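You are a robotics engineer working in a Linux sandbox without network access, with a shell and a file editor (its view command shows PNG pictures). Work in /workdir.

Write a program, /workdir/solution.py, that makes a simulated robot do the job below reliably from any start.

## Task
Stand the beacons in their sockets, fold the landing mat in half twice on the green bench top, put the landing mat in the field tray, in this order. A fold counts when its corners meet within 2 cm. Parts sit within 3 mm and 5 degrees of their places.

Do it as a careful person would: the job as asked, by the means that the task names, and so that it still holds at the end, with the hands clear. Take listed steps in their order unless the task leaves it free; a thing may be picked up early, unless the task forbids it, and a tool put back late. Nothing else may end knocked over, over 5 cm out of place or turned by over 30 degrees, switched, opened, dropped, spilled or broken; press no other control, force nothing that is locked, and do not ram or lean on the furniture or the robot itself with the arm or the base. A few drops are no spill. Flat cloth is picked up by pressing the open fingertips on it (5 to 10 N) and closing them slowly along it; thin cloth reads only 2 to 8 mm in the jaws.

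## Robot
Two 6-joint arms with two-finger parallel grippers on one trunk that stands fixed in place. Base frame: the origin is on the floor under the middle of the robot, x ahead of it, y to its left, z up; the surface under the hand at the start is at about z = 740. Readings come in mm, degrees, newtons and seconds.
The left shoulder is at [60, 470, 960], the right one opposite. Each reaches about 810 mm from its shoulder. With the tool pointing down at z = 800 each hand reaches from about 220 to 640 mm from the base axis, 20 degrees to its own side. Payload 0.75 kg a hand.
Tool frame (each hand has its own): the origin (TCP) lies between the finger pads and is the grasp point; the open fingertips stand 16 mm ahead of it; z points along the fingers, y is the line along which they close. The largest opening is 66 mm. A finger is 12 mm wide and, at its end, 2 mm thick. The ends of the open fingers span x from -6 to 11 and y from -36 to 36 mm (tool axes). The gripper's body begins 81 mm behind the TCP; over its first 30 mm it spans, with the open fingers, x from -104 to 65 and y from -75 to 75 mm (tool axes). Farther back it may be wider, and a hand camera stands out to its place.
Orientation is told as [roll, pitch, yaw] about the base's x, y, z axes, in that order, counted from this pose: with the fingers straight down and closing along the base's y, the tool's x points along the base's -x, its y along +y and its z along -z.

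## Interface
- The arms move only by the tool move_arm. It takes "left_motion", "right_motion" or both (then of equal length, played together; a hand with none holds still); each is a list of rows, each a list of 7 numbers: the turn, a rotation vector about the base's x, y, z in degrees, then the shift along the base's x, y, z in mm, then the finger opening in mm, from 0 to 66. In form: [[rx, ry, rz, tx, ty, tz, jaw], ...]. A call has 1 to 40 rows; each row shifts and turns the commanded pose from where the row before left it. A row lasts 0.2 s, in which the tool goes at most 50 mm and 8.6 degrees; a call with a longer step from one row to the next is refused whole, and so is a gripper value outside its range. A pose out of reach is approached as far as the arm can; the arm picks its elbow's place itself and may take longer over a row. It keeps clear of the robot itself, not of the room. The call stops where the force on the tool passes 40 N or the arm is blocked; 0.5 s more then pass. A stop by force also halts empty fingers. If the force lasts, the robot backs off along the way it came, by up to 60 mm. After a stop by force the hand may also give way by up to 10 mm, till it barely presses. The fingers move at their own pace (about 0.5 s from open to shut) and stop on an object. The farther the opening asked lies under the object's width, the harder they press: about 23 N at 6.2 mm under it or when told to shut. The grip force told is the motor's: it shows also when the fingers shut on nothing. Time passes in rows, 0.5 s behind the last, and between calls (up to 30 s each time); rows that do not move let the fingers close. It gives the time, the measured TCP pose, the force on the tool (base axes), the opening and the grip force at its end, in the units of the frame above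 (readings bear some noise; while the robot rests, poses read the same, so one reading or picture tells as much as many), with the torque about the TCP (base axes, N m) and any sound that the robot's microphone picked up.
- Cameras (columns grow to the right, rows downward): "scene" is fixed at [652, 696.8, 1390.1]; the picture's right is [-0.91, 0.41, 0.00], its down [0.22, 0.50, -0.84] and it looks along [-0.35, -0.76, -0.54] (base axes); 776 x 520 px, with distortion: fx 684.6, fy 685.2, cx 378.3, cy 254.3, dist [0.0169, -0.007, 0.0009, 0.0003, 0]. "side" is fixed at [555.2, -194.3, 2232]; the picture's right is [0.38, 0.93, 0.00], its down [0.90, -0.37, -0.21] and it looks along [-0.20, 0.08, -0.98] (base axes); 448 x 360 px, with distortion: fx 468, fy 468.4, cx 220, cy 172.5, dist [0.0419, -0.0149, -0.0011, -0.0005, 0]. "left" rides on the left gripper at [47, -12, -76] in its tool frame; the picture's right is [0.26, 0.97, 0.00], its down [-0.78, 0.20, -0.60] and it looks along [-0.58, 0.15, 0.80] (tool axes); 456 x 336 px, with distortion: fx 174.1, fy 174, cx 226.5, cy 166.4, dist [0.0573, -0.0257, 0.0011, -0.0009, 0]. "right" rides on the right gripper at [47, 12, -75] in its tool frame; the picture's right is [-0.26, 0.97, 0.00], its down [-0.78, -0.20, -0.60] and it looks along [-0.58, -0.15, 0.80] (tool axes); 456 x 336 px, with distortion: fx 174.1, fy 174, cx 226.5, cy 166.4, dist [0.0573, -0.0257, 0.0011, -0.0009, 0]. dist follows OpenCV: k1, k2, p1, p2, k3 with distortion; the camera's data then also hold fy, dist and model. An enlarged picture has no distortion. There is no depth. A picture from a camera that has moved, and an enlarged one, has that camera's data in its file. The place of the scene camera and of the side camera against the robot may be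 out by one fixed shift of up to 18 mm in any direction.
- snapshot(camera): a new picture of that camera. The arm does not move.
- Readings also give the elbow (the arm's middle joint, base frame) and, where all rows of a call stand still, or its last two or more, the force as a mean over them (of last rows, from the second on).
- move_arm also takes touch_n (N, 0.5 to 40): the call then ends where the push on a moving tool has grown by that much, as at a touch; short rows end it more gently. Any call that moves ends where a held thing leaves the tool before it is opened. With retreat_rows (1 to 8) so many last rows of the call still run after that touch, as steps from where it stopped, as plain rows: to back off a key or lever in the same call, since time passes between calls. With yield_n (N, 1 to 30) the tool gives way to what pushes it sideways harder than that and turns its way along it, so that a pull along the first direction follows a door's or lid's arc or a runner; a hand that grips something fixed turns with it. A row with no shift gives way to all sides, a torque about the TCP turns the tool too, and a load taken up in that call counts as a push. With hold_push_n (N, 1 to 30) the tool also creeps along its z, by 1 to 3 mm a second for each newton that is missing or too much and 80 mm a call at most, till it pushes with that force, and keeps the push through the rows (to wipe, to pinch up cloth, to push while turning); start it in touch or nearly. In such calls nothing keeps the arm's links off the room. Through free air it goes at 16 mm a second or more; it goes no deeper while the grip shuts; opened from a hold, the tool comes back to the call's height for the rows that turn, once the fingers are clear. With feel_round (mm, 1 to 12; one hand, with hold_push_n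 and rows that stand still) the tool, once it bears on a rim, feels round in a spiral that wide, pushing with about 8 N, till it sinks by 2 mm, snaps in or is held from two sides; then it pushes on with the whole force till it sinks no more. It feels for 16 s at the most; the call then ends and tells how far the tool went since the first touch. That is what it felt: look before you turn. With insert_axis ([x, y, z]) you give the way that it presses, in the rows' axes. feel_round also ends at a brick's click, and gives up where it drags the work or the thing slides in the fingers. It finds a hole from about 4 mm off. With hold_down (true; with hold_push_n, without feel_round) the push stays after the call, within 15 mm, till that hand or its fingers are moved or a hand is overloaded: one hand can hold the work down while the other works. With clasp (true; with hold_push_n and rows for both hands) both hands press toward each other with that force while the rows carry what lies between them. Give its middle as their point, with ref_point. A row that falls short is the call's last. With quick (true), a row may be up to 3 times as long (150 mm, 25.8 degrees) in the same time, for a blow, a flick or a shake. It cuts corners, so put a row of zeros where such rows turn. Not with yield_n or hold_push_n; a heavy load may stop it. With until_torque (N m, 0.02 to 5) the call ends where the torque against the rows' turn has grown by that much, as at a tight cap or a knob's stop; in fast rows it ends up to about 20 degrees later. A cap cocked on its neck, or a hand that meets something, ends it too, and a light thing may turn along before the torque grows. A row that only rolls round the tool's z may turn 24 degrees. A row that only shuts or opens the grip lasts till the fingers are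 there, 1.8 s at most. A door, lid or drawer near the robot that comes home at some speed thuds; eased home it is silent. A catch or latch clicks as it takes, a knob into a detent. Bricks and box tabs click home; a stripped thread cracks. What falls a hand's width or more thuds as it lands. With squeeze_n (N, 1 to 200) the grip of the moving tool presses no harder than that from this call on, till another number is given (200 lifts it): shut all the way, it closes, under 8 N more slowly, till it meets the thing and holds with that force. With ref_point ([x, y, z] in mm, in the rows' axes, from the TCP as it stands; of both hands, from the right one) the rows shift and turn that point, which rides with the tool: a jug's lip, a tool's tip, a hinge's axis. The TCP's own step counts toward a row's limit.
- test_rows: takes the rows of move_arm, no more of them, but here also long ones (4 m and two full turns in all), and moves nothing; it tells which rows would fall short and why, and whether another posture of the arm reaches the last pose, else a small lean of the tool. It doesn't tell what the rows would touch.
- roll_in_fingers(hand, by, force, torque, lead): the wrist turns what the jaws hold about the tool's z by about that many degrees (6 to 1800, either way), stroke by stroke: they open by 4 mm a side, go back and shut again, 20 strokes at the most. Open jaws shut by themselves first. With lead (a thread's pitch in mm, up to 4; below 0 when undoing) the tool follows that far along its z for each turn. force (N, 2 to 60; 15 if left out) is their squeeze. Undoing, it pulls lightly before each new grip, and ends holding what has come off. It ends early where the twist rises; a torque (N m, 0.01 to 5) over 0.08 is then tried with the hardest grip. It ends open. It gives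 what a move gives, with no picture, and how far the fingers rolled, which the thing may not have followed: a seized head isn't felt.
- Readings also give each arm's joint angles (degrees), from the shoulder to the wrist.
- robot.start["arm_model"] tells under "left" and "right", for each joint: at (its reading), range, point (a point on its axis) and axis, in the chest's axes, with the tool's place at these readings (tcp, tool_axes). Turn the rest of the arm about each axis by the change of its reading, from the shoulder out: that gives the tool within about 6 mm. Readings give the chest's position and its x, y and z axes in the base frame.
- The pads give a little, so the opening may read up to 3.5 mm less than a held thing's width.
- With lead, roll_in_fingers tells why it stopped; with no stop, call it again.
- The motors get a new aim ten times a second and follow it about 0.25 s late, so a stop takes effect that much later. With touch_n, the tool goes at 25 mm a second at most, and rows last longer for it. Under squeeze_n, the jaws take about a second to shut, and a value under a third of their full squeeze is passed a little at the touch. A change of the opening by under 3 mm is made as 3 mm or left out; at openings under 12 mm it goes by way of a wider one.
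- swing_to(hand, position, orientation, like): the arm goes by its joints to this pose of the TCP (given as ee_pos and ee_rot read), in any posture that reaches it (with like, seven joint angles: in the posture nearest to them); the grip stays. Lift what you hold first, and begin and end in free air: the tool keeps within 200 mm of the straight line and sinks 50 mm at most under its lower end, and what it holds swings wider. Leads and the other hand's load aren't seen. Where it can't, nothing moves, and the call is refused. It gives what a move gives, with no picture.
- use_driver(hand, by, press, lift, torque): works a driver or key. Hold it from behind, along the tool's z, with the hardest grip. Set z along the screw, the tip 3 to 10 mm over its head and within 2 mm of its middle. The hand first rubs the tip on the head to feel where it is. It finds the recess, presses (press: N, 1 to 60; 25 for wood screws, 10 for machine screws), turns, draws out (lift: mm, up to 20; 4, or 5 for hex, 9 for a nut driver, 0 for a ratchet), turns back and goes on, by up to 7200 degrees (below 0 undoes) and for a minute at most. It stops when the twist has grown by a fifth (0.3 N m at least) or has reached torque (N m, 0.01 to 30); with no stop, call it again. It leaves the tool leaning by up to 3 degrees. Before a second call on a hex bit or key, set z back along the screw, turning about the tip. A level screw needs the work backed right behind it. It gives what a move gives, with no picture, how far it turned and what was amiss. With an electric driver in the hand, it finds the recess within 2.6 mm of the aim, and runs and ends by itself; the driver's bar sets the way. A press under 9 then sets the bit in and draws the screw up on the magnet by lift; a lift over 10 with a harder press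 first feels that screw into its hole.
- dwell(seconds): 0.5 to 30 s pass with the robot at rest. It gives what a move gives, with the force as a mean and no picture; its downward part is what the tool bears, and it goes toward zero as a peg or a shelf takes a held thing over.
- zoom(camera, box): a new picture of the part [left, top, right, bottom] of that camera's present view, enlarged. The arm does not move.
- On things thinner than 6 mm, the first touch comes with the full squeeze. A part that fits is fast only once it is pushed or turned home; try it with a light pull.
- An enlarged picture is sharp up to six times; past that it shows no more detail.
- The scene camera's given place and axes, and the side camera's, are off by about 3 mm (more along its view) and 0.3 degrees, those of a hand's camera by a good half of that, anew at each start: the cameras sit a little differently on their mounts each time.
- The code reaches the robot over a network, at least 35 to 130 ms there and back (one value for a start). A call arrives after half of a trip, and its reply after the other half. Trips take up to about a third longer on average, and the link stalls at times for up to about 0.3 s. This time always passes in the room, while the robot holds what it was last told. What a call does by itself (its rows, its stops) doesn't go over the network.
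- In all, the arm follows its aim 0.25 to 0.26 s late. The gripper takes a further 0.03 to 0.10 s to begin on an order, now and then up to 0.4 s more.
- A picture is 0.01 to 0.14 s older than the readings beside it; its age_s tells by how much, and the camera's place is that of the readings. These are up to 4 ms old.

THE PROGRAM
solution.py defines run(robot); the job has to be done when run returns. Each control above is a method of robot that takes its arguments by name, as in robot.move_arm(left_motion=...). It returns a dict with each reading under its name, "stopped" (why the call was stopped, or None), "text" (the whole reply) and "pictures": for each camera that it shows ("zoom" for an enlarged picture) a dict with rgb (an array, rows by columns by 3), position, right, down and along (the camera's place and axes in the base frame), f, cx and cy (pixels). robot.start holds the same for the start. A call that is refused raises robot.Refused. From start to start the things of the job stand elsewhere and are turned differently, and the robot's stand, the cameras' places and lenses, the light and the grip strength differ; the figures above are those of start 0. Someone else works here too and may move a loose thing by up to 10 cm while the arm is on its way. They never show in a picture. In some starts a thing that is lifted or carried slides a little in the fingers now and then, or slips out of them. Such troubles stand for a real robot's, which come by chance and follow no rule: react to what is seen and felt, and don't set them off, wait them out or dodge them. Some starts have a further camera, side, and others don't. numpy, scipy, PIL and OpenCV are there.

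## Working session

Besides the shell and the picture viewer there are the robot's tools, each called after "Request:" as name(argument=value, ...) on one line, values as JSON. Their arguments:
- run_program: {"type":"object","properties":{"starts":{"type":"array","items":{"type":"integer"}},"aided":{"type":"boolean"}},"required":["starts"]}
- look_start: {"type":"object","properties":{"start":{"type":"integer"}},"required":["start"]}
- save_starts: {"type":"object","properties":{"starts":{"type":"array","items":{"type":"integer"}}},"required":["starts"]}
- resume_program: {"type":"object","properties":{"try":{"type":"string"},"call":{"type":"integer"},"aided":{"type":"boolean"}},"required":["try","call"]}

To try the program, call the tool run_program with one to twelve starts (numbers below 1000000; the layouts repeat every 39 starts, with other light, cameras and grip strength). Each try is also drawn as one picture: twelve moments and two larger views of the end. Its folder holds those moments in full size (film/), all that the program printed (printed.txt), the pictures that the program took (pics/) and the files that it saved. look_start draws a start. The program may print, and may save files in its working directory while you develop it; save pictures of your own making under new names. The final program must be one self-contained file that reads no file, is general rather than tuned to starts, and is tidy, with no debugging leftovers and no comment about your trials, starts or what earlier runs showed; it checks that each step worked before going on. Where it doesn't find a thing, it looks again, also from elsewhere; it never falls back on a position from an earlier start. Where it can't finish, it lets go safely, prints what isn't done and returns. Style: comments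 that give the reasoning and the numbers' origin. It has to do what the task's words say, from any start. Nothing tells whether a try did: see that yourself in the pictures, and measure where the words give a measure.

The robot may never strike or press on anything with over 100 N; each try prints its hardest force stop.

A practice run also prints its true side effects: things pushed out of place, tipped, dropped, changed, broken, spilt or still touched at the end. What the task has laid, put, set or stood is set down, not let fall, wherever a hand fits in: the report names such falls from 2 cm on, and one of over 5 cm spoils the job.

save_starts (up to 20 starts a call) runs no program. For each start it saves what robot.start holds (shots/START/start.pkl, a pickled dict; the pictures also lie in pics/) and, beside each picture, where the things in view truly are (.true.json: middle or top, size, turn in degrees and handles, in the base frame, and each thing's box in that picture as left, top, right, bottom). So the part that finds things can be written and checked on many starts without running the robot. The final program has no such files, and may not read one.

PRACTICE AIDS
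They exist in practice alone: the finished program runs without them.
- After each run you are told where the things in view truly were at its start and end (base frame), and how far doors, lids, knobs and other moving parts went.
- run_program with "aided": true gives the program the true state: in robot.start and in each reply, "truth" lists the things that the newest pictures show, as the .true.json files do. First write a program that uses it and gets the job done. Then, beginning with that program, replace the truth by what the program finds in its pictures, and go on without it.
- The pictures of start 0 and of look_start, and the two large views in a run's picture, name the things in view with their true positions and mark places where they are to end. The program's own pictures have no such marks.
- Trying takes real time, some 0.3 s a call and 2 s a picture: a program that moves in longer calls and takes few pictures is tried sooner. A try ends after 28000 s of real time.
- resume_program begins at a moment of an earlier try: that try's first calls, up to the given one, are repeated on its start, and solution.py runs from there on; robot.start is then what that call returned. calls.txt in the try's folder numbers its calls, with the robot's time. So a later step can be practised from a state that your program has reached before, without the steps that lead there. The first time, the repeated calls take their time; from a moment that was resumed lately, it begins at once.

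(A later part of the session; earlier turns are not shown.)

```bash
cd /workdir && cat src/22_kit.py src/25_mat.py src/30_rig.py
```

```text
# ---------------------------------------------------------------- bench, beacons and tray in pictures

# Sizes measured in enlarged pictures.
BEACON_RADIUS, BEACON_HEIGHT, DOME_RADIUS, DOME_FOOT = 18.0, 59.0, 17.15, 28.0
SOCKET_PITCH, SOCKET_BORE, SOCKET_OUTSIDE = 72.0, 19.0, 23.0
TRAY_FLOOR, SOCKET_TOP, TRAY_RIM = BENCH + 4, BENCH + 19, BENCH + 28
TRAY_INSIDE, TRAY_WALL, SOCKETS_TO_MIDDLE = 240.0, 6.0, 153.0


def circle(count):
    return way(np.arange(count) * 360.0 / count).T


def lathe(profile):
    """Points on a round body, from (radius, height) pairs."""
    return np.vstack([np.c_[radius * circle(48), np.full(48, height)] for radius, height in profile])


DOME = lathe([(DOME_RADIUS, DOME_FOOT)] + [way(a) * DOME_RADIUS + [0, BEACON_HEIGHT - DOME_RADIUS]
                                           for a in range(0, 91, 10)])
BEACON = np.vstack([DOME, lathe([(BEACON_RADIUS, 0), (BEACON_RADIUS, DOME_FOOT)])])
DOME_MIDDLE = 43.0   # height above the foot that the middle of the dome's silhouette stands for
GRIP_HEIGHT = 37.0   # of the TCP above the foot: the fingertips end 6 mm above a socket's rim


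def blobs(mask, least):
    """Convex hulls of a mask's patches (which closes highlights and bores), with areas and middles."""
    found = []
    for rim in cv2.findContours(mask.astype(np.uint8), cv2.RETR_EXTERNAL, cv2.CHAIN_APPROX_SIMPLE)[0]:
        moments = cv2.moments(cv2.convexHull(rim))
        if moments["m00"] >= least:
            found.append((moments["m00"], np.array([moments["m10"], moments["m01"]]) / moments["m00"]))
    return found


def silhouette(view, points):
    return cv2.convexHull(view.project(points).astype(np.float32))


def shadow_of(view, points):
    mask = np.zeros(view.blind.shape, np.uint8)
    cv2.fillConvexPoly(mask, np.round(silhouette(view, points)).astype(np.int32), 1)
    return morph(mask, cv2.MORPH_DILATE, 3)


def bench_marks(view):
    """Marks on the bench's own edges: those green edges that lie on the hull of all green."""
    count, labels, stats, _ = cv2.connectedComponentsWithStats(
        morph(view.masks[GREEN], cv2.MORPH_OPEN, 2).astype(np.uint8))
    large = [k for k in range(1, count) if stats[k, cv2.CC_STAT_AREA] > 0.02 * labels.size]
    marks = edge_marks(view, GREEN, 12.0)
    if not large or not len(marks):
        return marks[:0]
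    rim = cv2.convexHull(np.argwhere(np.isin(labels, large))[:, ::-1].astype(np.float32))
    hull = view.on_plane(rim[:, 0])[:, :2].astype(np.float32)
    depth = lambda xy: np.array([cv2.pointPolygonTest(hull, tuple(map(float, p)), True) for p in xy])
    here, inside = depth(marks[:, :2]), depth(marks[:, :2] - 20 * marks[:, 4:6])
    return marks[(np.abs(here) < 7) & (inside - here > 18)]


def find_domes(view):
    """Where on the bench beacons would stand to show the amber patches of a picture."""
    places = []
    for area, uv in blobs(morph(view.masks[AMBER] & ~view.blind, cv2.MORPH_OPEN, 1), 12):
        foot = view.on_plane(uv, BENCH + DOME_MIDDLE)[0] - DOME_MIDDLE * UP
        if foot[0] > STAND_FRONT and norm(foot) < 1400:
            share = area / max(cv2.contourArea(silhouette(view, foot + DOME)), 1)
            if 0.35 < share < 2.2:
                places.append(foot)
    return places


def fit_dome(view, foot, height_doubt):
    """The foot of an upright beacon, from its dome's outline; None if the outline doesn't match.
    One picture tells the height only by the dome's size, so it is tied to the guess."""
    view = copy.copy(view)
    view.blind = np.zeros_like(view.blind)      # a held dome stands in front of the fingers
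    normals, guess = circle(36), np.array(foot, float)
    foot, prior = guess.copy(), np.diag(1 / np.array([30.0, 30.0, height_doubt])**2)
    for reach in (16, 10, 6, 4, 3):
        points = foot + DOME[(view.project(foot + DOME) @ normals.T).argmax(0)]
        uv = view.project(points)
        offset = view.edges_along(AMBER, uv, normals, reach)
        met = np.isfinite(offset)
        if met.sum() < 10:
            return None
        J = np.stack([((view.project(points + d) - uv) * normals).sum(1) for d in np.eye(3)], 1)[met]
        weight = 1 / (1 + (offset[met] / max(1.0, reach / 3))**2)**2
        foot += np.linalg.solve(J.T @ (J * weight[:, None]) + prior,
                                J.T @ (weight * offset[met]) - prior @ (foot - guess))
    log_dome(view, foot, uv[met] + normals[met] * offset[met, None], offset[met])  #DEV
    return foot if (np.abs(offset[met]) < 1.5).sum() >= max(10, 0.6 * met.sum()) else None


def find_lying(view, near, floor):
    """The point GRIP_HEIGHT along a fallen beacon's axis and the level direction toward its dome;
    None if no beacon lies near there. Seen from above, only a fallen one shows its black base."""
    domes = [view.on_plane(uv, floor + BEACON_RADIUS)[0]
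             for _, uv in blobs(morph(view.masks[AMBER] & ~view.blind, cv2.MORPH_OPEN, 1), 60)]
    dome = min(domes, key=lambda p: norm((p - near)[:2]), default=None)
    if dome is None or norm((dome - near)[:2]) > 60:
        return None
    ways = circle(72)
    xy = np.stack([dome[:2] + along * ways + across * left_of(ways) for along in (26, 32, 38) for across in (-9, 0, 9)], 1)
    uv = view.project(np.dstack([xy, np.full(xy.shape[:2], dome[2])]))
    u, v, light = log_ratios(view.sample(view.smooth, uv))
    # The base is grey-black, with little over half the light of the tray's floor; shadows on the bench stay green.
    dark = np.clip((0.9 - light / np.median(light)) / 0.25, 0, 1) * (np.abs(u + v) < 0.25) * (view.sample(view.blind, uv) == 0)
    dark = dark.mean(1)
    say('  lying? %.2f' % dark.max())  #DEV
    if dark.max() < 0.6:
        return None
    weight = np.clip(dark - 0.6 * dark.max(), 0, None) * (ways @ ways[dark.argmax()] > 0.5)
    axis = -unit(weight @ ways)
    return dome - (DOME_MIDDLE - GRIP_HEIGHT) * at_height(axis, 0), axis


class Tray(NamedTuple):
    """The middle socket's place and the level direction from it into the tray."""
    origin: np.ndarray
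    ahead: np.ndarray

    @property
    def sockets(self):
        return [at_height(self.origin + k * SOCKET_PITCH * left_of(self.ahead), TRAY_FLOOR) for k in (-1, 0, 1)]

    @property
    def middle(self):
        return self.origin + SOCKETS_TO_MIDDLE * self.ahead

    def covers(self, xy, margin=0.0):
        d = np.asarray(xy)[..., :2] - self.middle
        along, across, half = d @ self.ahead, d @ left_of(self.ahead), TRAY_INSIDE / 2 + TRAY_WALL + margin
        return (np.abs(across) < half) & (along < half) & (along > -half - 54)

    def marks(self):
        """The rings' outer and inner walls, and the three outer walls that stand on the bench."""
        rows = [[*(socket[:2] + radius * out), TRAY_FLOOR, SOCKET_TOP, *(sense * out), YELLOW]
                for socket in self.sockets for radius, sense in ((SOCKET_OUTSIDE, 1), (SOCKET_BORE, -1))
                for out in circle(20)]
        rows += [[*(self.middle + (TRAY_INSIDE / 2 + TRAY_WALL) * out + along * left_of(out)), BENCH, TRAY_RIM, *-out, GREEN]
                 for out in (self.ahead, left_of(self.ahead), -left_of(self.ahead)) for along in range(-110, 111, 11)]
        return np.array(rows)


def find_tray(view, low, high):
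    """The tray, roughly, by the row of three yellow rings that fits the plan best."""
    plan = Plan([view], low, high, SOCKET_TOP - 2)
    r, g, b = np.moveaxis(plan.rgb, 2, 0)
    yellow = np.clip((np.minimum(r, g) - b) / (np.maximum(r, g) + 10), 0, 0.35)
    ring, around = np.zeros((2, 71, 71), np.float32)
    cv2.circle(ring, (35, 35), int((SOCKET_BORE + SOCKET_OUTSIDE) / 2), 1, 3)
    cv2.circle(around, (35, 35), int(SOCKET_OUTSIDE) + 7, 1, 3)
    score = cv2.GaussianBlur(cv2.filter2D(yellow, -1, ring / ring.sum() - around / around.sum()), (0, 0), 1.5)
    best, tray = 0.04, None       # clean rings score 0.15 to 0.3, the mat's print under 0.03
    for ahead in way(np.arange(-70.0, 71)).T:
        ends = [cv2.warpAffine(score, np.c_[np.eye(2), k * SOCKET_PITCH * left_of(ahead)], score.shape[::-1])
                for k in (-1, 1)]
        row = (np.min([score, *ends], axis=0) + np.mean([score, *ends], axis=0)) / 2
        row[np.min([score, *ends], axis=0) < 0.02] = 0
        if row.max() > best:
            best, tray = row.max(), Tray(plan.low + np.unravel_index(row.argmax(), row.shape)[::-1], ahead)
    say('  tray score %.2f' % best)  #DEV
    return tray


def fit_tray(view, tray):
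    """The tray's place on the bench that lays its marks on the picture's edges, or None. The
    camera is fitted to the tray, and the tray is then moved the opposite way."""
    fit = locate(view, tray.marks(), at_height(tray.origin, BENCH), ((1e-3, 1e-3, 3.0), (6.0, 6.0, 1e-3)), (6, 4, 3, 3))
    if fit.met.sum() < max(30, 0.3 * fit.in_sight.sum()):
        return None
    back = turn(-fit.turn)[:2, :2]
    return Tray(tray.origin - back @ fit.shift[:2], back @ tray.ahead)


# ---------------------------------------------------------------- the mat in a plan

MAT = 360.0      # the mat's side and the width of its dark hem, measured in enlarged pictures
HEM = 8.0


class Corner(NamedTuple):
    """A corner of the mat's outline: its tip and the directions of its two edges. Seen from the
    tip, `port` is the edge on the left."""
    tip: np.ndarray
    port: np.ndarray
    starboard: np.ndarray

    @property
    def inward(self):
        return unit(self.port + self.starboard)


class Mat:
    """The mat's outline in a plan: the largest orange patch with its print and its hem."""

    def __init__(self, plan):
        self.plan = plan
        self.outline = None
        count, labels, stats, _ = cv2.connectedComponentsWithStats(
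            morph(morph(plan.masks[ORANGE], cv2.MORPH_OPEN, 1), cv2.MORPH_CLOSE, 12).astype(np.uint8))
        if count < 2 or stats[1:, cv2.CC_STAT_AREA].max() < 4000:
            return
        cloth = labels == 1 + stats[1:, cv2.CC_STAT_AREA].argmax()
        # At a square corner the hem reaches 1.4 times its width beyond the orange.
        hem = morph(cloth, cv2.MORPH_DILATE, int(1.5 * HEM) + 2) & ~plan.masks[GREEN] & ~plan.masks[AMBER] & plan.known
        rim = max(cv2.findContours(morph(cloth | hem, cv2.MORPH_OPEN, 1).astype(np.uint8), cv2.RETR_EXTERNAL,
                                   cv2.CHAIN_APPROX_NONE)[0], key=cv2.contourArea)
        if cv2.contourArea(rim, True) < 0:
            rim = rim[::-1]
        self.mask = cv2.fillPoly(np.zeros(cloth.shape, np.uint8), [rim], 1) > 0
        self.outline = rim[:, 0] + plan.low     # counterclockwise
        self.area = float(self.mask.sum())
        self.middle = np.argwhere(self.mask).mean(0)[::-1] + plan.low
        self.whole = not (morph(self.mask, cv2.MORPH_DILATE, 4) & ~plan.known).any()

    def corners(self):
        """The four corners of the largest quadrilateral in the outline, counterclockwise."""
        hull = np.sort(cv2.convexHull(self.outline.astype(np.float32), returnPoints=False)[:, 0])
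        points = self.outline[hull]
        best, picked = -1.0, None
        for i in range(len(points)):
            for j in range(i + 2, len(points)):
                height = (points - points[i]) @ left_of(points[j] - points[i])
                if np.ptp(height) > best:
                    best, picked = np.ptp(height), (i, j, height.argmin(), height.argmax())
        return [self.corner_at(hull[k]) for k in sorted(picked)]

    def corner_at(self, index):
        n = len(self.outline)
        tip = self.outline[index]
        edges = []
        for sense in (-1, 1):
            run = self.outline[(index + sense * np.arange(1, 70)) % n]
            run = run[(norm(run - tip) > 6) & (norm(run - tip) < 50)]
            edges.append(unit(run.mean(0) - tip) if len(run) else unit(self.middle - tip))
        return Corner(tip.astype(float), *edges)


# ---------------------------------------------------------------- the robot

SIDES = ("left", "right")
LOST = "the held thing left the tool"      # a reason for which the robot ends a call


class Trouble(Exception):
    """A step did not work; the text says which."""


class Rig:
    """The arms and cameras. Poses given to it and taken from it are true poses in the frame of
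    the main fixed camera; it keeps, for each hand, how far the readings lie from those."""

    def __init__(self, robot):
        self.robot = robot
        self.readings = robot.start
        pictures = robot.start["pictures"]
        if "scene" not in pictures: pictures = {n: robot.snapshot(camera=n)["pictures"][n] for n in ("side", "scene")}  #DEV
        if "clock" not in robot.start: self.readings = robot.dwell(seconds=0.5)  #DEV
        self.fixed = {name: View(pictures[name]) for name in ("side", "scene") if name in pictures}
        self.fixed_fits = {}
        self.jaw = dict.fromkeys(SIDES, WIDE)
        self.error = {side: Pose(np.zeros(3), np.eye(3)) for side in SIDES}
        self.located = dict.fromkeys(SIDES, False)

    def read_pose(self, side):
        R = Rotation.from_euler("xyz", self.readings[side + "_ee_rot"], degrees=True).as_matrix() @ FINGERS_DOWN
        return Pose(np.array(self.readings[side + "_ee_pos"], float), R)

    def pose(self, side):
        read, error = self.read_pose(side), self.error[side]
        return Pose(read.p + error.p, error.R @ read.R)

    def tips(self, side):
        pose = self.pose(side)
        return pose.p + TIP * pose.R[:, 2]

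    def opening(self, side):
        return self.readings[side + "_opening"]

    def play(self, rows, **options):
        """One call of move_arm with rows of (turn, shift, jaw) for each hand; returns why it stopped."""
        motions = {side + "_motion": [[*map(float, w), *map(float, d), float(jaw)] for w, d, jaw in some]
                   for side, some in rows.items()}
        self.readings = self.robot.move_arm(**motions, **options)
        for side, some in rows.items():
            self.jaw[side] = some[-1][2]
        log_move(self, rows, options)  #DEV
        return self.readings["stopped"] or (LOST if LOST in self.readings["text"] else None)

    def follow(self, paths, step=40.0, jaws=None, **options):
        """Move the hands together through lists of poses, `step` mm a row at the most. Rows are
        reckoned from the measured pose, so the joints' lag does not pile up."""
        last = {side: self.pose(side) for side in paths}
        rows = {side: [] for side in paths}
        jaws = {**self.jaw, **(jaws or {})}
        for goals in zip(*paths.values()):
            legs = {side: (turn_vector(goal.R @ last[side].R.T), goal.p - last[side].p)
                    for side, goal in zip(paths, goals)}
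            count = int(max(max(norm(w) / 8.0, norm(d) / step) for w, d in legs.values())) + 1
            for side, (w, d) in legs.items():
                rows[side] += [(w / count, d / count, jaws[side])] * count
            last = dict(zip(paths, goals))
        for first in range(0, len(next(iter(rows.values()))), 40):
            stopped = self.play({side: some[first:first + 40] for side, some in rows.items()}, **options)
            if stopped:
                return stopped
        return None

    def go(self, goals, **options):
        return self.follow({side: [goal] for side, goal in goals.items()}, **options)

    def settle(self, goals, within=1.5, degrees=0.5, tries=3):
        """Joint friction leaves the tool short of its aim; repeating the rest closes in on it."""
        for _ in range(tries):
            off = {side: goal for side, goal in goals.items()
                   if norm(goal.p - self.pose(side).p) > within
                   or norm(turn_vector(goal.R @ self.pose(side).R.T)) > degrees}
            if not off or self.go(off):
                break

    def set_jaws(self, jaws, **options):
        return self.play({side: [(np.zeros(3), np.zeros(3), jaw)] for side, jaw in jaws.items()}, **options)

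    def hold_still(self, sides, rows, **options):
        return self.play({side: [(np.zeros(3), np.zeros(3), self.jaw[side])] * rows for side in sides}, **options)

    def lift(self, sides, by, step=25.0):
        """Straight up. The call ends early when something comes off the fingers, so go on then."""
        goals = {side: self.pose(side).shifted(by * UP) for side in sides}
        for _ in range(3):
            if not self.go(goals, step=step):
                break

    def park(self, sides=SIDES):
        """Straight up, then out beside the shoulders, where the arms hide nothing on the bench."""
        for _ in range(3):
            paths = {}
            for side in sides:
                now, out = self.pose(side), np.sign(SHOULDER[side][1])
                goal = Pose(np.array([235.0, 625.0 * out, 1050.0]), tool_axes(0))
                if norm(goal.p - now.p) > 40:
                    up = now.shifted(UP * max(0.0, 900.0 - now.p[2]))
                    via = Pose(np.array([340.0, 420.0 * out, 1030.0]), goal.R) if now.p[1] * out < 420 else goal
                    paths[side] = [up, via, goal]
            if not paths or not self.follow(paths, step=48.0):
                break

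    def balls(self, sides=SIDES):
        return np.vstack([arm_balls(side, self.pose(side)) for side in sides])

    def fixed_view(self, name, around=None):
        """A new picture from a fixed camera, enlarged on the points `around` if given."""
        if around is None:
            reply = self.robot.snapshot(camera=name)
            view = View(reply["pictures"][name], name)
        else:
            whole = self.fixed[name]
            uv = np.clip(whole.project(around), 0, whole.size)
            half = np.clip((np.ptp(uv, axis=0) / whole.size).max(), 1 / 6, 1) * whole.size / 2
            middle = np.clip((uv.min(0) + uv.max(0)) / 2, half, whole.size - half)
            reply = self.robot.zoom(camera=name, box=[int(x) for x in (*(middle - half), *(middle + half))])
            view = View(reply["pictures"]["zoom"], name)
        log_truth(reply)  #DEV
        if name in self.fixed_fits:
            fit = self.fixed_fits[name]
            view.correct(turn(fit.turn), fit.shift, view.eye)
        view.blind = arm_shadow(view, self.balls())
        return view

    def hand_view(self, side, marks=None, load=None):
        """A new picture from a hand's camera, and the fit that places it among the marks. A good
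        fit renews the hand's error: readings are off by up to 6 degrees and, with the fixed
        camera's own shift, 20 mm; from pose to pose that changes by about 1.5 degrees and 4 mm."""
        reply = self.robot.snapshot(camera=side)
        view = View(reply["pictures"][side], side)
        log_truth(reply)  #DEV
        read, error = self.read_pose(side), self.error[side]
        shadow = finger_shadow(view, read, self.opening(side))
        view.correct(error.R, error.p, read.p)
        view.blind = shadow | arm_shadow(view, self.balls([s for s in SIDES if s != side]))
        if marks is None:
            return view, None
        if load is not None:
            view.blind |= shadow_of(view, load)
        pivot, doubt = read.p + error.p, (1.5, 4.0) if self.located[side] else (4.0, 10.0)
        fit = locate(view, marks, pivot, doubt)
        if fit.met.sum() < 0.6 * fit.in_sight.sum():     # perhaps caught on the wrong edges
            others = [locate(view, marks, pivot, doubt, first=first) for first in doubt[0] * np.r_[np.eye(3), -np.eye(3)]]
            fit = max([fit] + others, key=lambda f: f.met.sum())
        good = fit.met.sum() >= max(20, 0.3 * fit.in_sight.sum())
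        if good:
            view.correct(turn(fit.turn), fit.shift, pivot)
            self.error[side] = Pose(error.p + fit.shift, turn(fit.turn) @ error.R)
            self.located[side] = True
        log_fit(self, side + ('' if good else '_BAD'), view, marks, fit)  #DEV
        return view, fit if good else None
```

```bash
cd /workdir && cat src/35_room.py src/40_beacons.py build.py
```

```text
# ---------------------------------------------------------------- what lies where

def box(low, high, z=BENCH):
    return np.array([(x, y, z) for x in (low[0], high[0]) for y in (low[1], high[1])], float)


class Room:
    """What the cameras last showed of the bench, the tray, the beacons and the mat."""

    def __init__(self, rig):
        self.rig = rig
        self.main = next(iter(rig.fixed))
        self.bench = self.cloth = np.zeros((0, 7))
        self.tray, self.beacons = None, []

    @property
    def marks(self):
        return np.vstack([self.bench, self.cloth] + ([self.tray.marks()] if self.tray else []))

    def survey(self):
        rig = self.rig
        rig.park()
        whole = rig.fixed_view(self.main)
        self.bench = bench_marks(whole)
        self.cloth = edge_marks(whole, ORANGE, 9.0)
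        for name in rig.fixed:
            if name != self.main:
                other = rig.fixed_view(name)
                rig.fixed_fits[name] = locate(other, self.marks, other.eye, (0.5, 15.0), (20, 12, 8, 5, 4))
                other.correct(turn(rig.fixed_fits[name].turn), rig.fixed_fits[name].shift, other.eye)  #DEV
                log_fit(rig, name, other, self.marks, rig.fixed_fits[name])  #DEV
        self.look_at_tray()

    def views_of(self, low, high):
        """Pictures of a part of the bench, one after another for as long as more are asked for:
        from the fixed cameras, then from the right hand held high over it."""
        for name in self.rig.fixed:
            yield self.rig.fixed_view(name, box(low, high))
        for y in (-480.0, -250.0):
            self.rig.go({"right": Pose(np.array([340.0, y, 1040.0]), tool_axes(0, -15))}, step=48.0)
            yield self.rig.hand_view("right", np.vstack([self.bench, self.cloth]))[0]

    def look_at_tray(self):
        low, high = (150, -800), (600, -150)
        for view in self.views_of(low, high):
            tray = find_tray(view, low, high)
            if tray and view.name in self.rig.fixed:
                view = self.rig.fixed_view(view.name, box(tray.middle - 200, tray.middle + 160))
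            tray = tray and fit_tray(view, tray)
            if tray:
                self.tray = tray
                say('tray', view.name, rnd(tray.origin, 1), rnd(heading_of(tray.ahead), 1))  #DEV
                return
        raise Trouble("the field tray was not found")

    def look_at_beacons(self):
        self.beacons = []
        for view in self.views_of((170, -800), (800, 100)):
            for foot in find_domes(view):
                if all(norm(foot - other) > 30 for other in self.beacons):
                    fitted = fit_dome(view, foot + 4 * UP * self.tray.covers(foot), 0.5)
                    self.beacons.append(foot if fitted is None else fitted)
            if len(self.beacons) >= 3:
                break
        say('beacons', rnd(self.beacons))  #DEV

    def free_spot(self, near):
        """The place on bare bench, 55 mm from everything, that is nearest to `near`."""
        low, high = near - 200, near + 200
        plan = Plan([self.rig.fixed_view(name, box(low, high)) for name in self.rig.fixed], low, high)
        spots = np.argwhere(morph(plan.masks[GREEN] | ~plan.known, cv2.MORPH_ERODE, 55))[:, ::-1] + plan.low
        spots = spots[(spots[:, 0] > 280) & ~self.tray.covers(spots, 55)]
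        return at_height(spots[norm(spots - near).argmin()] if len(spots) else near, BENCH)

    def look_at_mat(self, low=(150, -250), high=(800, 600)):
        views = [self.rig.fixed_view(name, box(low, high)) for name in self.rig.fixed]
        self.cloth = edge_marks(views[0], ORANGE, 9.0)
        mat = Mat(Plan(views, low, high))
        if mat.outline is not None: save_plan('mat', mat.plan, [mat.outline], [c.tip for c in mat.corners()]); say('mat', rnd([c.tip for c in mat.corners()]), 'area %.2f' % (mat.area / MAT**2), mat.whole)  #DEV
        return mat


# ---------------------------------------------------------------- step 1: the beacons

BEACON_JAWS = 58.0     # 11 mm to spare each side, yet clear of a neighbour 70 mm away
LOW_CARRY = TRAY_RIM + 14                   # a carried foot clears the tray and the mat's ridge ...
HIGH_CARRY = BENCH + BEACON_HEIGHT + 22     # ... or also the standing beacons
RIGHTING_LEAN = -32.0  # a fallen beacon is taken at this lean and stands a quarter turn later: at
                       # both ends the hand's body clears the bench by 15 mm or more
DOWN = [0.0, 0.0, -1.0]


def distance_to_leg(point, a, b):
    share = np.clip((point - a) @ (b - a) / max((b - a) @ (b - a), 1e-9), 0, 1)
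    return norm(point - a - share * (b - a))


class Beacons:
    """Takes the beacons to their sockets with the right hand, which alone reaches the tray."""

    def __init__(self, rig, room):
        self.rig, self.room = rig, room
        self.grip = np.zeros(3)     # the held beacon's foot in tool axes
        self.lean = 0.0             # the hand's lean with that beacon upright
        self.others = []

    def free_sockets(self):
        return [socket for socket in self.room.tray.sockets
                if all(norm((foot - socket)[:2]) > 8 for foot in self.room.beacons)]

    def loose(self):
        return [foot for foot in self.room.beacons
                if all(norm((foot - socket)[:2]) > 8 for socket in self.room.tray.sockets)]

    def run(self):
        rig, room = self.rig, self.room
        for _ in range(14):
            room.look_at_beacons()
            if not self.free_sockets():
                return
            if not self.loose():
                raise Trouble("a beacon was not found")
            try:
                fallen = self.take(min(self.loose(), key=lambda p: norm(p[:2] - room.tray.origin)))
                if fallen:
                    self.pick_up(*fallen)
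                elif self.lean > 20 or not self.seat():
                    self.set_aside()
            except Trouble as trouble:
                print("Trying again:", trouble)
                say("TROUBLE", trouble)  #DEV
            self.let_go()
            rig.park(["right"])
            room.look_at_tray()
        raise Trouble("the beacons would not go into their sockets")

    def grasp_for(self, foot):
        """The most upright grasp within reach whose fingers keep clear of the other things."""
        def cost(heading, lean):
            pose = Pose(foot + GRIP_HEIGHT * UP, tool_axes(heading, lean))
            fingers = foot[:2] + np.outer([-42, -32, 32, 42], left_of(way(heading)))
            gap = min([norm(fingers - other[:2]).min() - BEACON_RADIUS for other in self.others] + [30.0])
            return (2 * abs(lean) + 0.1 * abs(heading) + 3 * (30 - gap) + 50 * self.room.tray.covers(fingers, 4).any()
                    + 50 * max(0, 20 - reach_to_spare("right", pose)) + 50 * max(0, 12 - stand_clearance(pose)))
        return min(itertools.product(range(-60, 91, 15), range(-30, 46, 5)), key=lambda c: cost(*c))

    def take(self, foot):
        """Come down in stages and look at each: the beacon may be moved while the hand is on its
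        way. If it turns out to have fallen over, tell how it lies instead of taking it."""
        rig, room = self.rig, self.room
        self.others = [other for other in room.beacons if other is not foot]
        heights, stage = (130.0, 50.0, 0.0), 0
        for _ in range(12):
            if stage == 0:
                heading, self.lean = self.grasp_for(foot)
                say('TAKE', rnd(foot), heading, self.lean)  #DEV
            goal = Pose(foot + (GRIP_HEIGHT + heights[stage]) * UP, tool_axes(heading, self.lean))
            if rig.go({"right": goal}, step=(48.0, 25.0, 12.0)[stage], jaws={"right": BEACON_JAWS}):
                raise Trouble("the hand met something on its way to a beacon")
            if stage:
                rig.settle({"right": goal}, within=(3.0, 2.0)[stage - 1], degrees=1.0, tries=2)
            view, _ = rig.hand_view("right", room.marks)
            fallen = stage == 0 and find_lying(view, foot, self.floor_at(foot))
            if fallen:
                return fallen
            seen = min(find_domes(view), key=lambda p: norm(p - foot), default=foot)
            before, foot = foot, fit_dome(view, seen, 3.0)
            if foot is None or norm(foot - before) > 130 or any(norm(foot - other) < 25 for other in self.others):
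                raise Trouble("the beacon is no longer where it stood")
            off = rig.pose("right").R.T @ (foot + GRIP_HEIGHT * UP - rig.pose("right").p)
            if norm(foot - before) > (25, 10, 10)[stage]:
                rig.go({"right": rig.pose("right").shifted(max(heights[1] - heights[stage], 0) * UP)})
                stage = 0
            elif stage < 2:
                stage += 1
            elif (np.abs(off) < [3, 4, 3]).all():
                break
        else:
            raise Trouble("the hand did not come to rest round the beacon")
        self.shut_on(foot)
        return None

    def floor_at(self, point):
        return TRAY_FLOOR if self.room.tray.covers(point) else BENCH

    def shut_on(self, foot):
        self.rig.play({"right": [(np.zeros(3), np.zeros(3), jaw) for jaw in (48, 42, 37, 25)]})
        pose = self.rig.pose("right")
        self.grip = pose.R.T @ (foot - pose.p)
        self.check_hold()

    def pick_up(self, point, axis):
        """Stand a fallen beacon on the bench. If it lies awkwardly for that, only lay it down
        again where the next attempt will find it handy."""
        rig, room = self.rig, self.room
        spot = room.free_spot(room.tray.middle + [0, 200])
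        off = wrap(heading_of(axis) - heading_of(point - SHOULDER["right"]))
        pose = Pose(point, tool_axes(heading_of(axis), RIGHTING_LEAN))
        handy = abs(off) < 115 and reach_to_spare("right", pose) > 15 and stand_clearance(pose) > 10
        say('FALLEN', rnd(point), rnd(axis, 2), handy)  #DEV
        lean = RIGHTING_LEAN if handy else 0.0
        reverse = 180 * (not handy and abs(off) > 90)      # keeps the wrist off its end stop
        for height, step in ((70, 40.0), (35, 15.0), (3, 10.0)):
            goal = Pose(point + height * UP, reaching("right", point, tool_axes(heading_of(axis) + reverse, lean)).R)
            if rig.go({"right": goal}, step=step, jaws={"right": BEACON_JAWS - 6}):
                break
            if height == 70:    # it may have rolled on
                point, axis = find_lying(rig.hand_view("right", room.marks)[0], point, self.floor_at(point)) or (point, axis)
            else:
                rig.settle({"right": goal}, within=3.0, degrees=2.0, tries=2)
        self.shut_on(point - GRIP_HEIGHT * at_height(axis, 0))
        rig.lift(["right"], 85)
        if handy:
            self.lean = 90 + RIGHTING_LEAN
            rig.go({"right": self.holding_at(at_height(spot, HIGH_CARRY))}, step=30.0)
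            rig.go({"right": self.holding_at(spot + 14 * UP)}, step=12.0)
        else:
            R = tool_axes(heading_of(spot - SHOULDER["right"]) + 80 - reverse)
            rig.follow({"right": [Pose(at_height(spot, z), R) for z in (HIGH_CARRY + 25, BENCH + 34)]}, step=20.0)
        self.check_hold()
        self.press_down(14)

    def check_hold(self):
        if abs(self.rig.opening("right") - 2 * DOME_RADIUS) > 5:
            raise Trouble("the beacon is not in the fingers")

    def held_foot(self):
        pose = self.rig.pose("right")
        return pose.p + pose.R @ self.grip

    def holding_at(self, foot):
        """The pose that has the held beacon upright with its foot there."""
        R = tool_axes(heading_of(self.room.tray.ahead), self.lean)
        return Pose(foot - R @ self.grip, R)

    def carry(self, *places):
        """Lift and carry over the places, as low as what stands on the way allows."""
        stops = [self.held_foot()[:2]] + [place[:2] for place in places]
        crowded = any(distance_to_leg(other[:2], a, b) < 65 for other in self.others for a, b in zip(stops, stops[1:]))
        z = HIGH_CARRY if crowded else LOW_CARRY
        for _ in range(3):      # the soft joints lag behind a lift
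            if self.held_foot()[2] < z - 6:
                self.rig.go({"right": self.rig.pose("right").shifted((z - self.held_foot()[2]) * UP)}, step=20.0)
        self.check_hold()
        self.rig.follow({"right": [self.holding_at(at_height(place, z)) for place in places]}, step=30.0)
        self.check_hold()

    def look_at_load(self):
        """Find the held beacon anew (it may slide in the fingers); also tell whether the sockets
        are where they were."""
        self.check_hold()
        marks = self.room.marks
        view, fit = self.rig.hand_view("right", marks, self.held_foot() + BEACON)
        foot = fit_dome(view, self.held_foot(), 3.0)
        if foot is not None:
            pose = self.rig.pose("right")
            self.grip = pose.R.T @ (foot - pose.p)
        say('  grip', rnd(self.grip, 1))  #DEV
        return fit is not None and fit.met[marks[:, 6] == YELLOW].sum() >= 15

    def seat(self):
        """Stand the held beacon in the farthest free socket; tells whether it went in."""
        rig, room = self.rig, self.room
        for _ in range(3):
            socket = self.free_sockets()[0]
            say('SEAT', rnd(socket, 1))  #DEV
            self.carry(socket[:2] + 75 * room.tray.ahead, socket)
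            if self.look_at_load():
                break
            rig.park(["right"])
            room.look_at_tray()
            room.look_at_beacons()
        else:
            return False
        over = lambda z: {"right": self.holding_at(at_height(socket, z))}
        if self.held_foot()[2] > SOCKET_TOP + 30:
            rig.go(over(SOCKET_TOP + 22), step=20.0)
        for attempt in range(3):
            rig.go(over(SOCKET_TOP + 8), step=10.0)
            for _ in range(4):      # the bore leaves 1 mm all round
                self.look_at_load()
                if norm((self.held_foot() - socket)[:2]) < 0.9:
                    break
                rig.settle(over(max(self.held_foot()[2], SOCKET_TOP + 4)), within=0.7, degrees=1.0)
            self.press_down(18)
            if attempt and self.held_foot()[2] > TRAY_FLOOR + 8:
                self.press_down(12, feel_round=3)
            self.look_at_load()
            if TRAY_FLOOR + 3 < self.held_foot()[2] < TRAY_FLOOR + 10:
                self.press_down(10)
            say('  SEATED?', rnd(self.held_foot() - socket, 1))  #DEV
            if self.held_foot()[2] < TRAY_FLOOR + 5:
                return True
        return False

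    def press_down(self, rows, **options):
        self.rig.hold_still(["right"], rows, hold_push_n=7, insert_axis=DOWN, **options)

    def set_aside(self):
        """Stand the held beacon on the bench near the tray, to take it again with a fresh, upright grip."""
        spot = self.room.free_spot(self.room.tray.middle + [0, 200])
        self.carry(spot)
        self.rig.go({"right": self.holding_at(spot + 10 * UP)}, step=12.0)
        self.press_down(14)

    def let_go(self):
        rig = self.rig
        rig.play({"right": [(np.zeros(3), np.zeros(3), jaw) for jaw in (42, BEACON_JAWS)]})
        rig.go({"right": rig.pose("right").shifted(80 * UP)}, step=25.0)
#!/usr/bin/env python3
"""build.py [final] [extra files]: joins src/ into solution.py"""
import sys, glob, re
final = 'final' in sys.argv
extra = [a for a in sys.argv[1:] if a.endswith('.py')]
out = ''
for f in sorted(glob.glob('/workdir/src/*.py')):
    if final and '_dev' in f: continue
    out += open(f).read()
for f in extra: out += '\n\n' + open(f).read()
if final: out = ''.join(l for l in out.splitlines(True) if '#DEV' not in l)
dest = '/workdir/dev/lib.py' if 'lib' in sys.argv else '/workdir/solution.py'
open(dest, 'w').write(out); compile(out, dest, 'exec'); print(dest, len(out.splitlines()), 'lines')
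```

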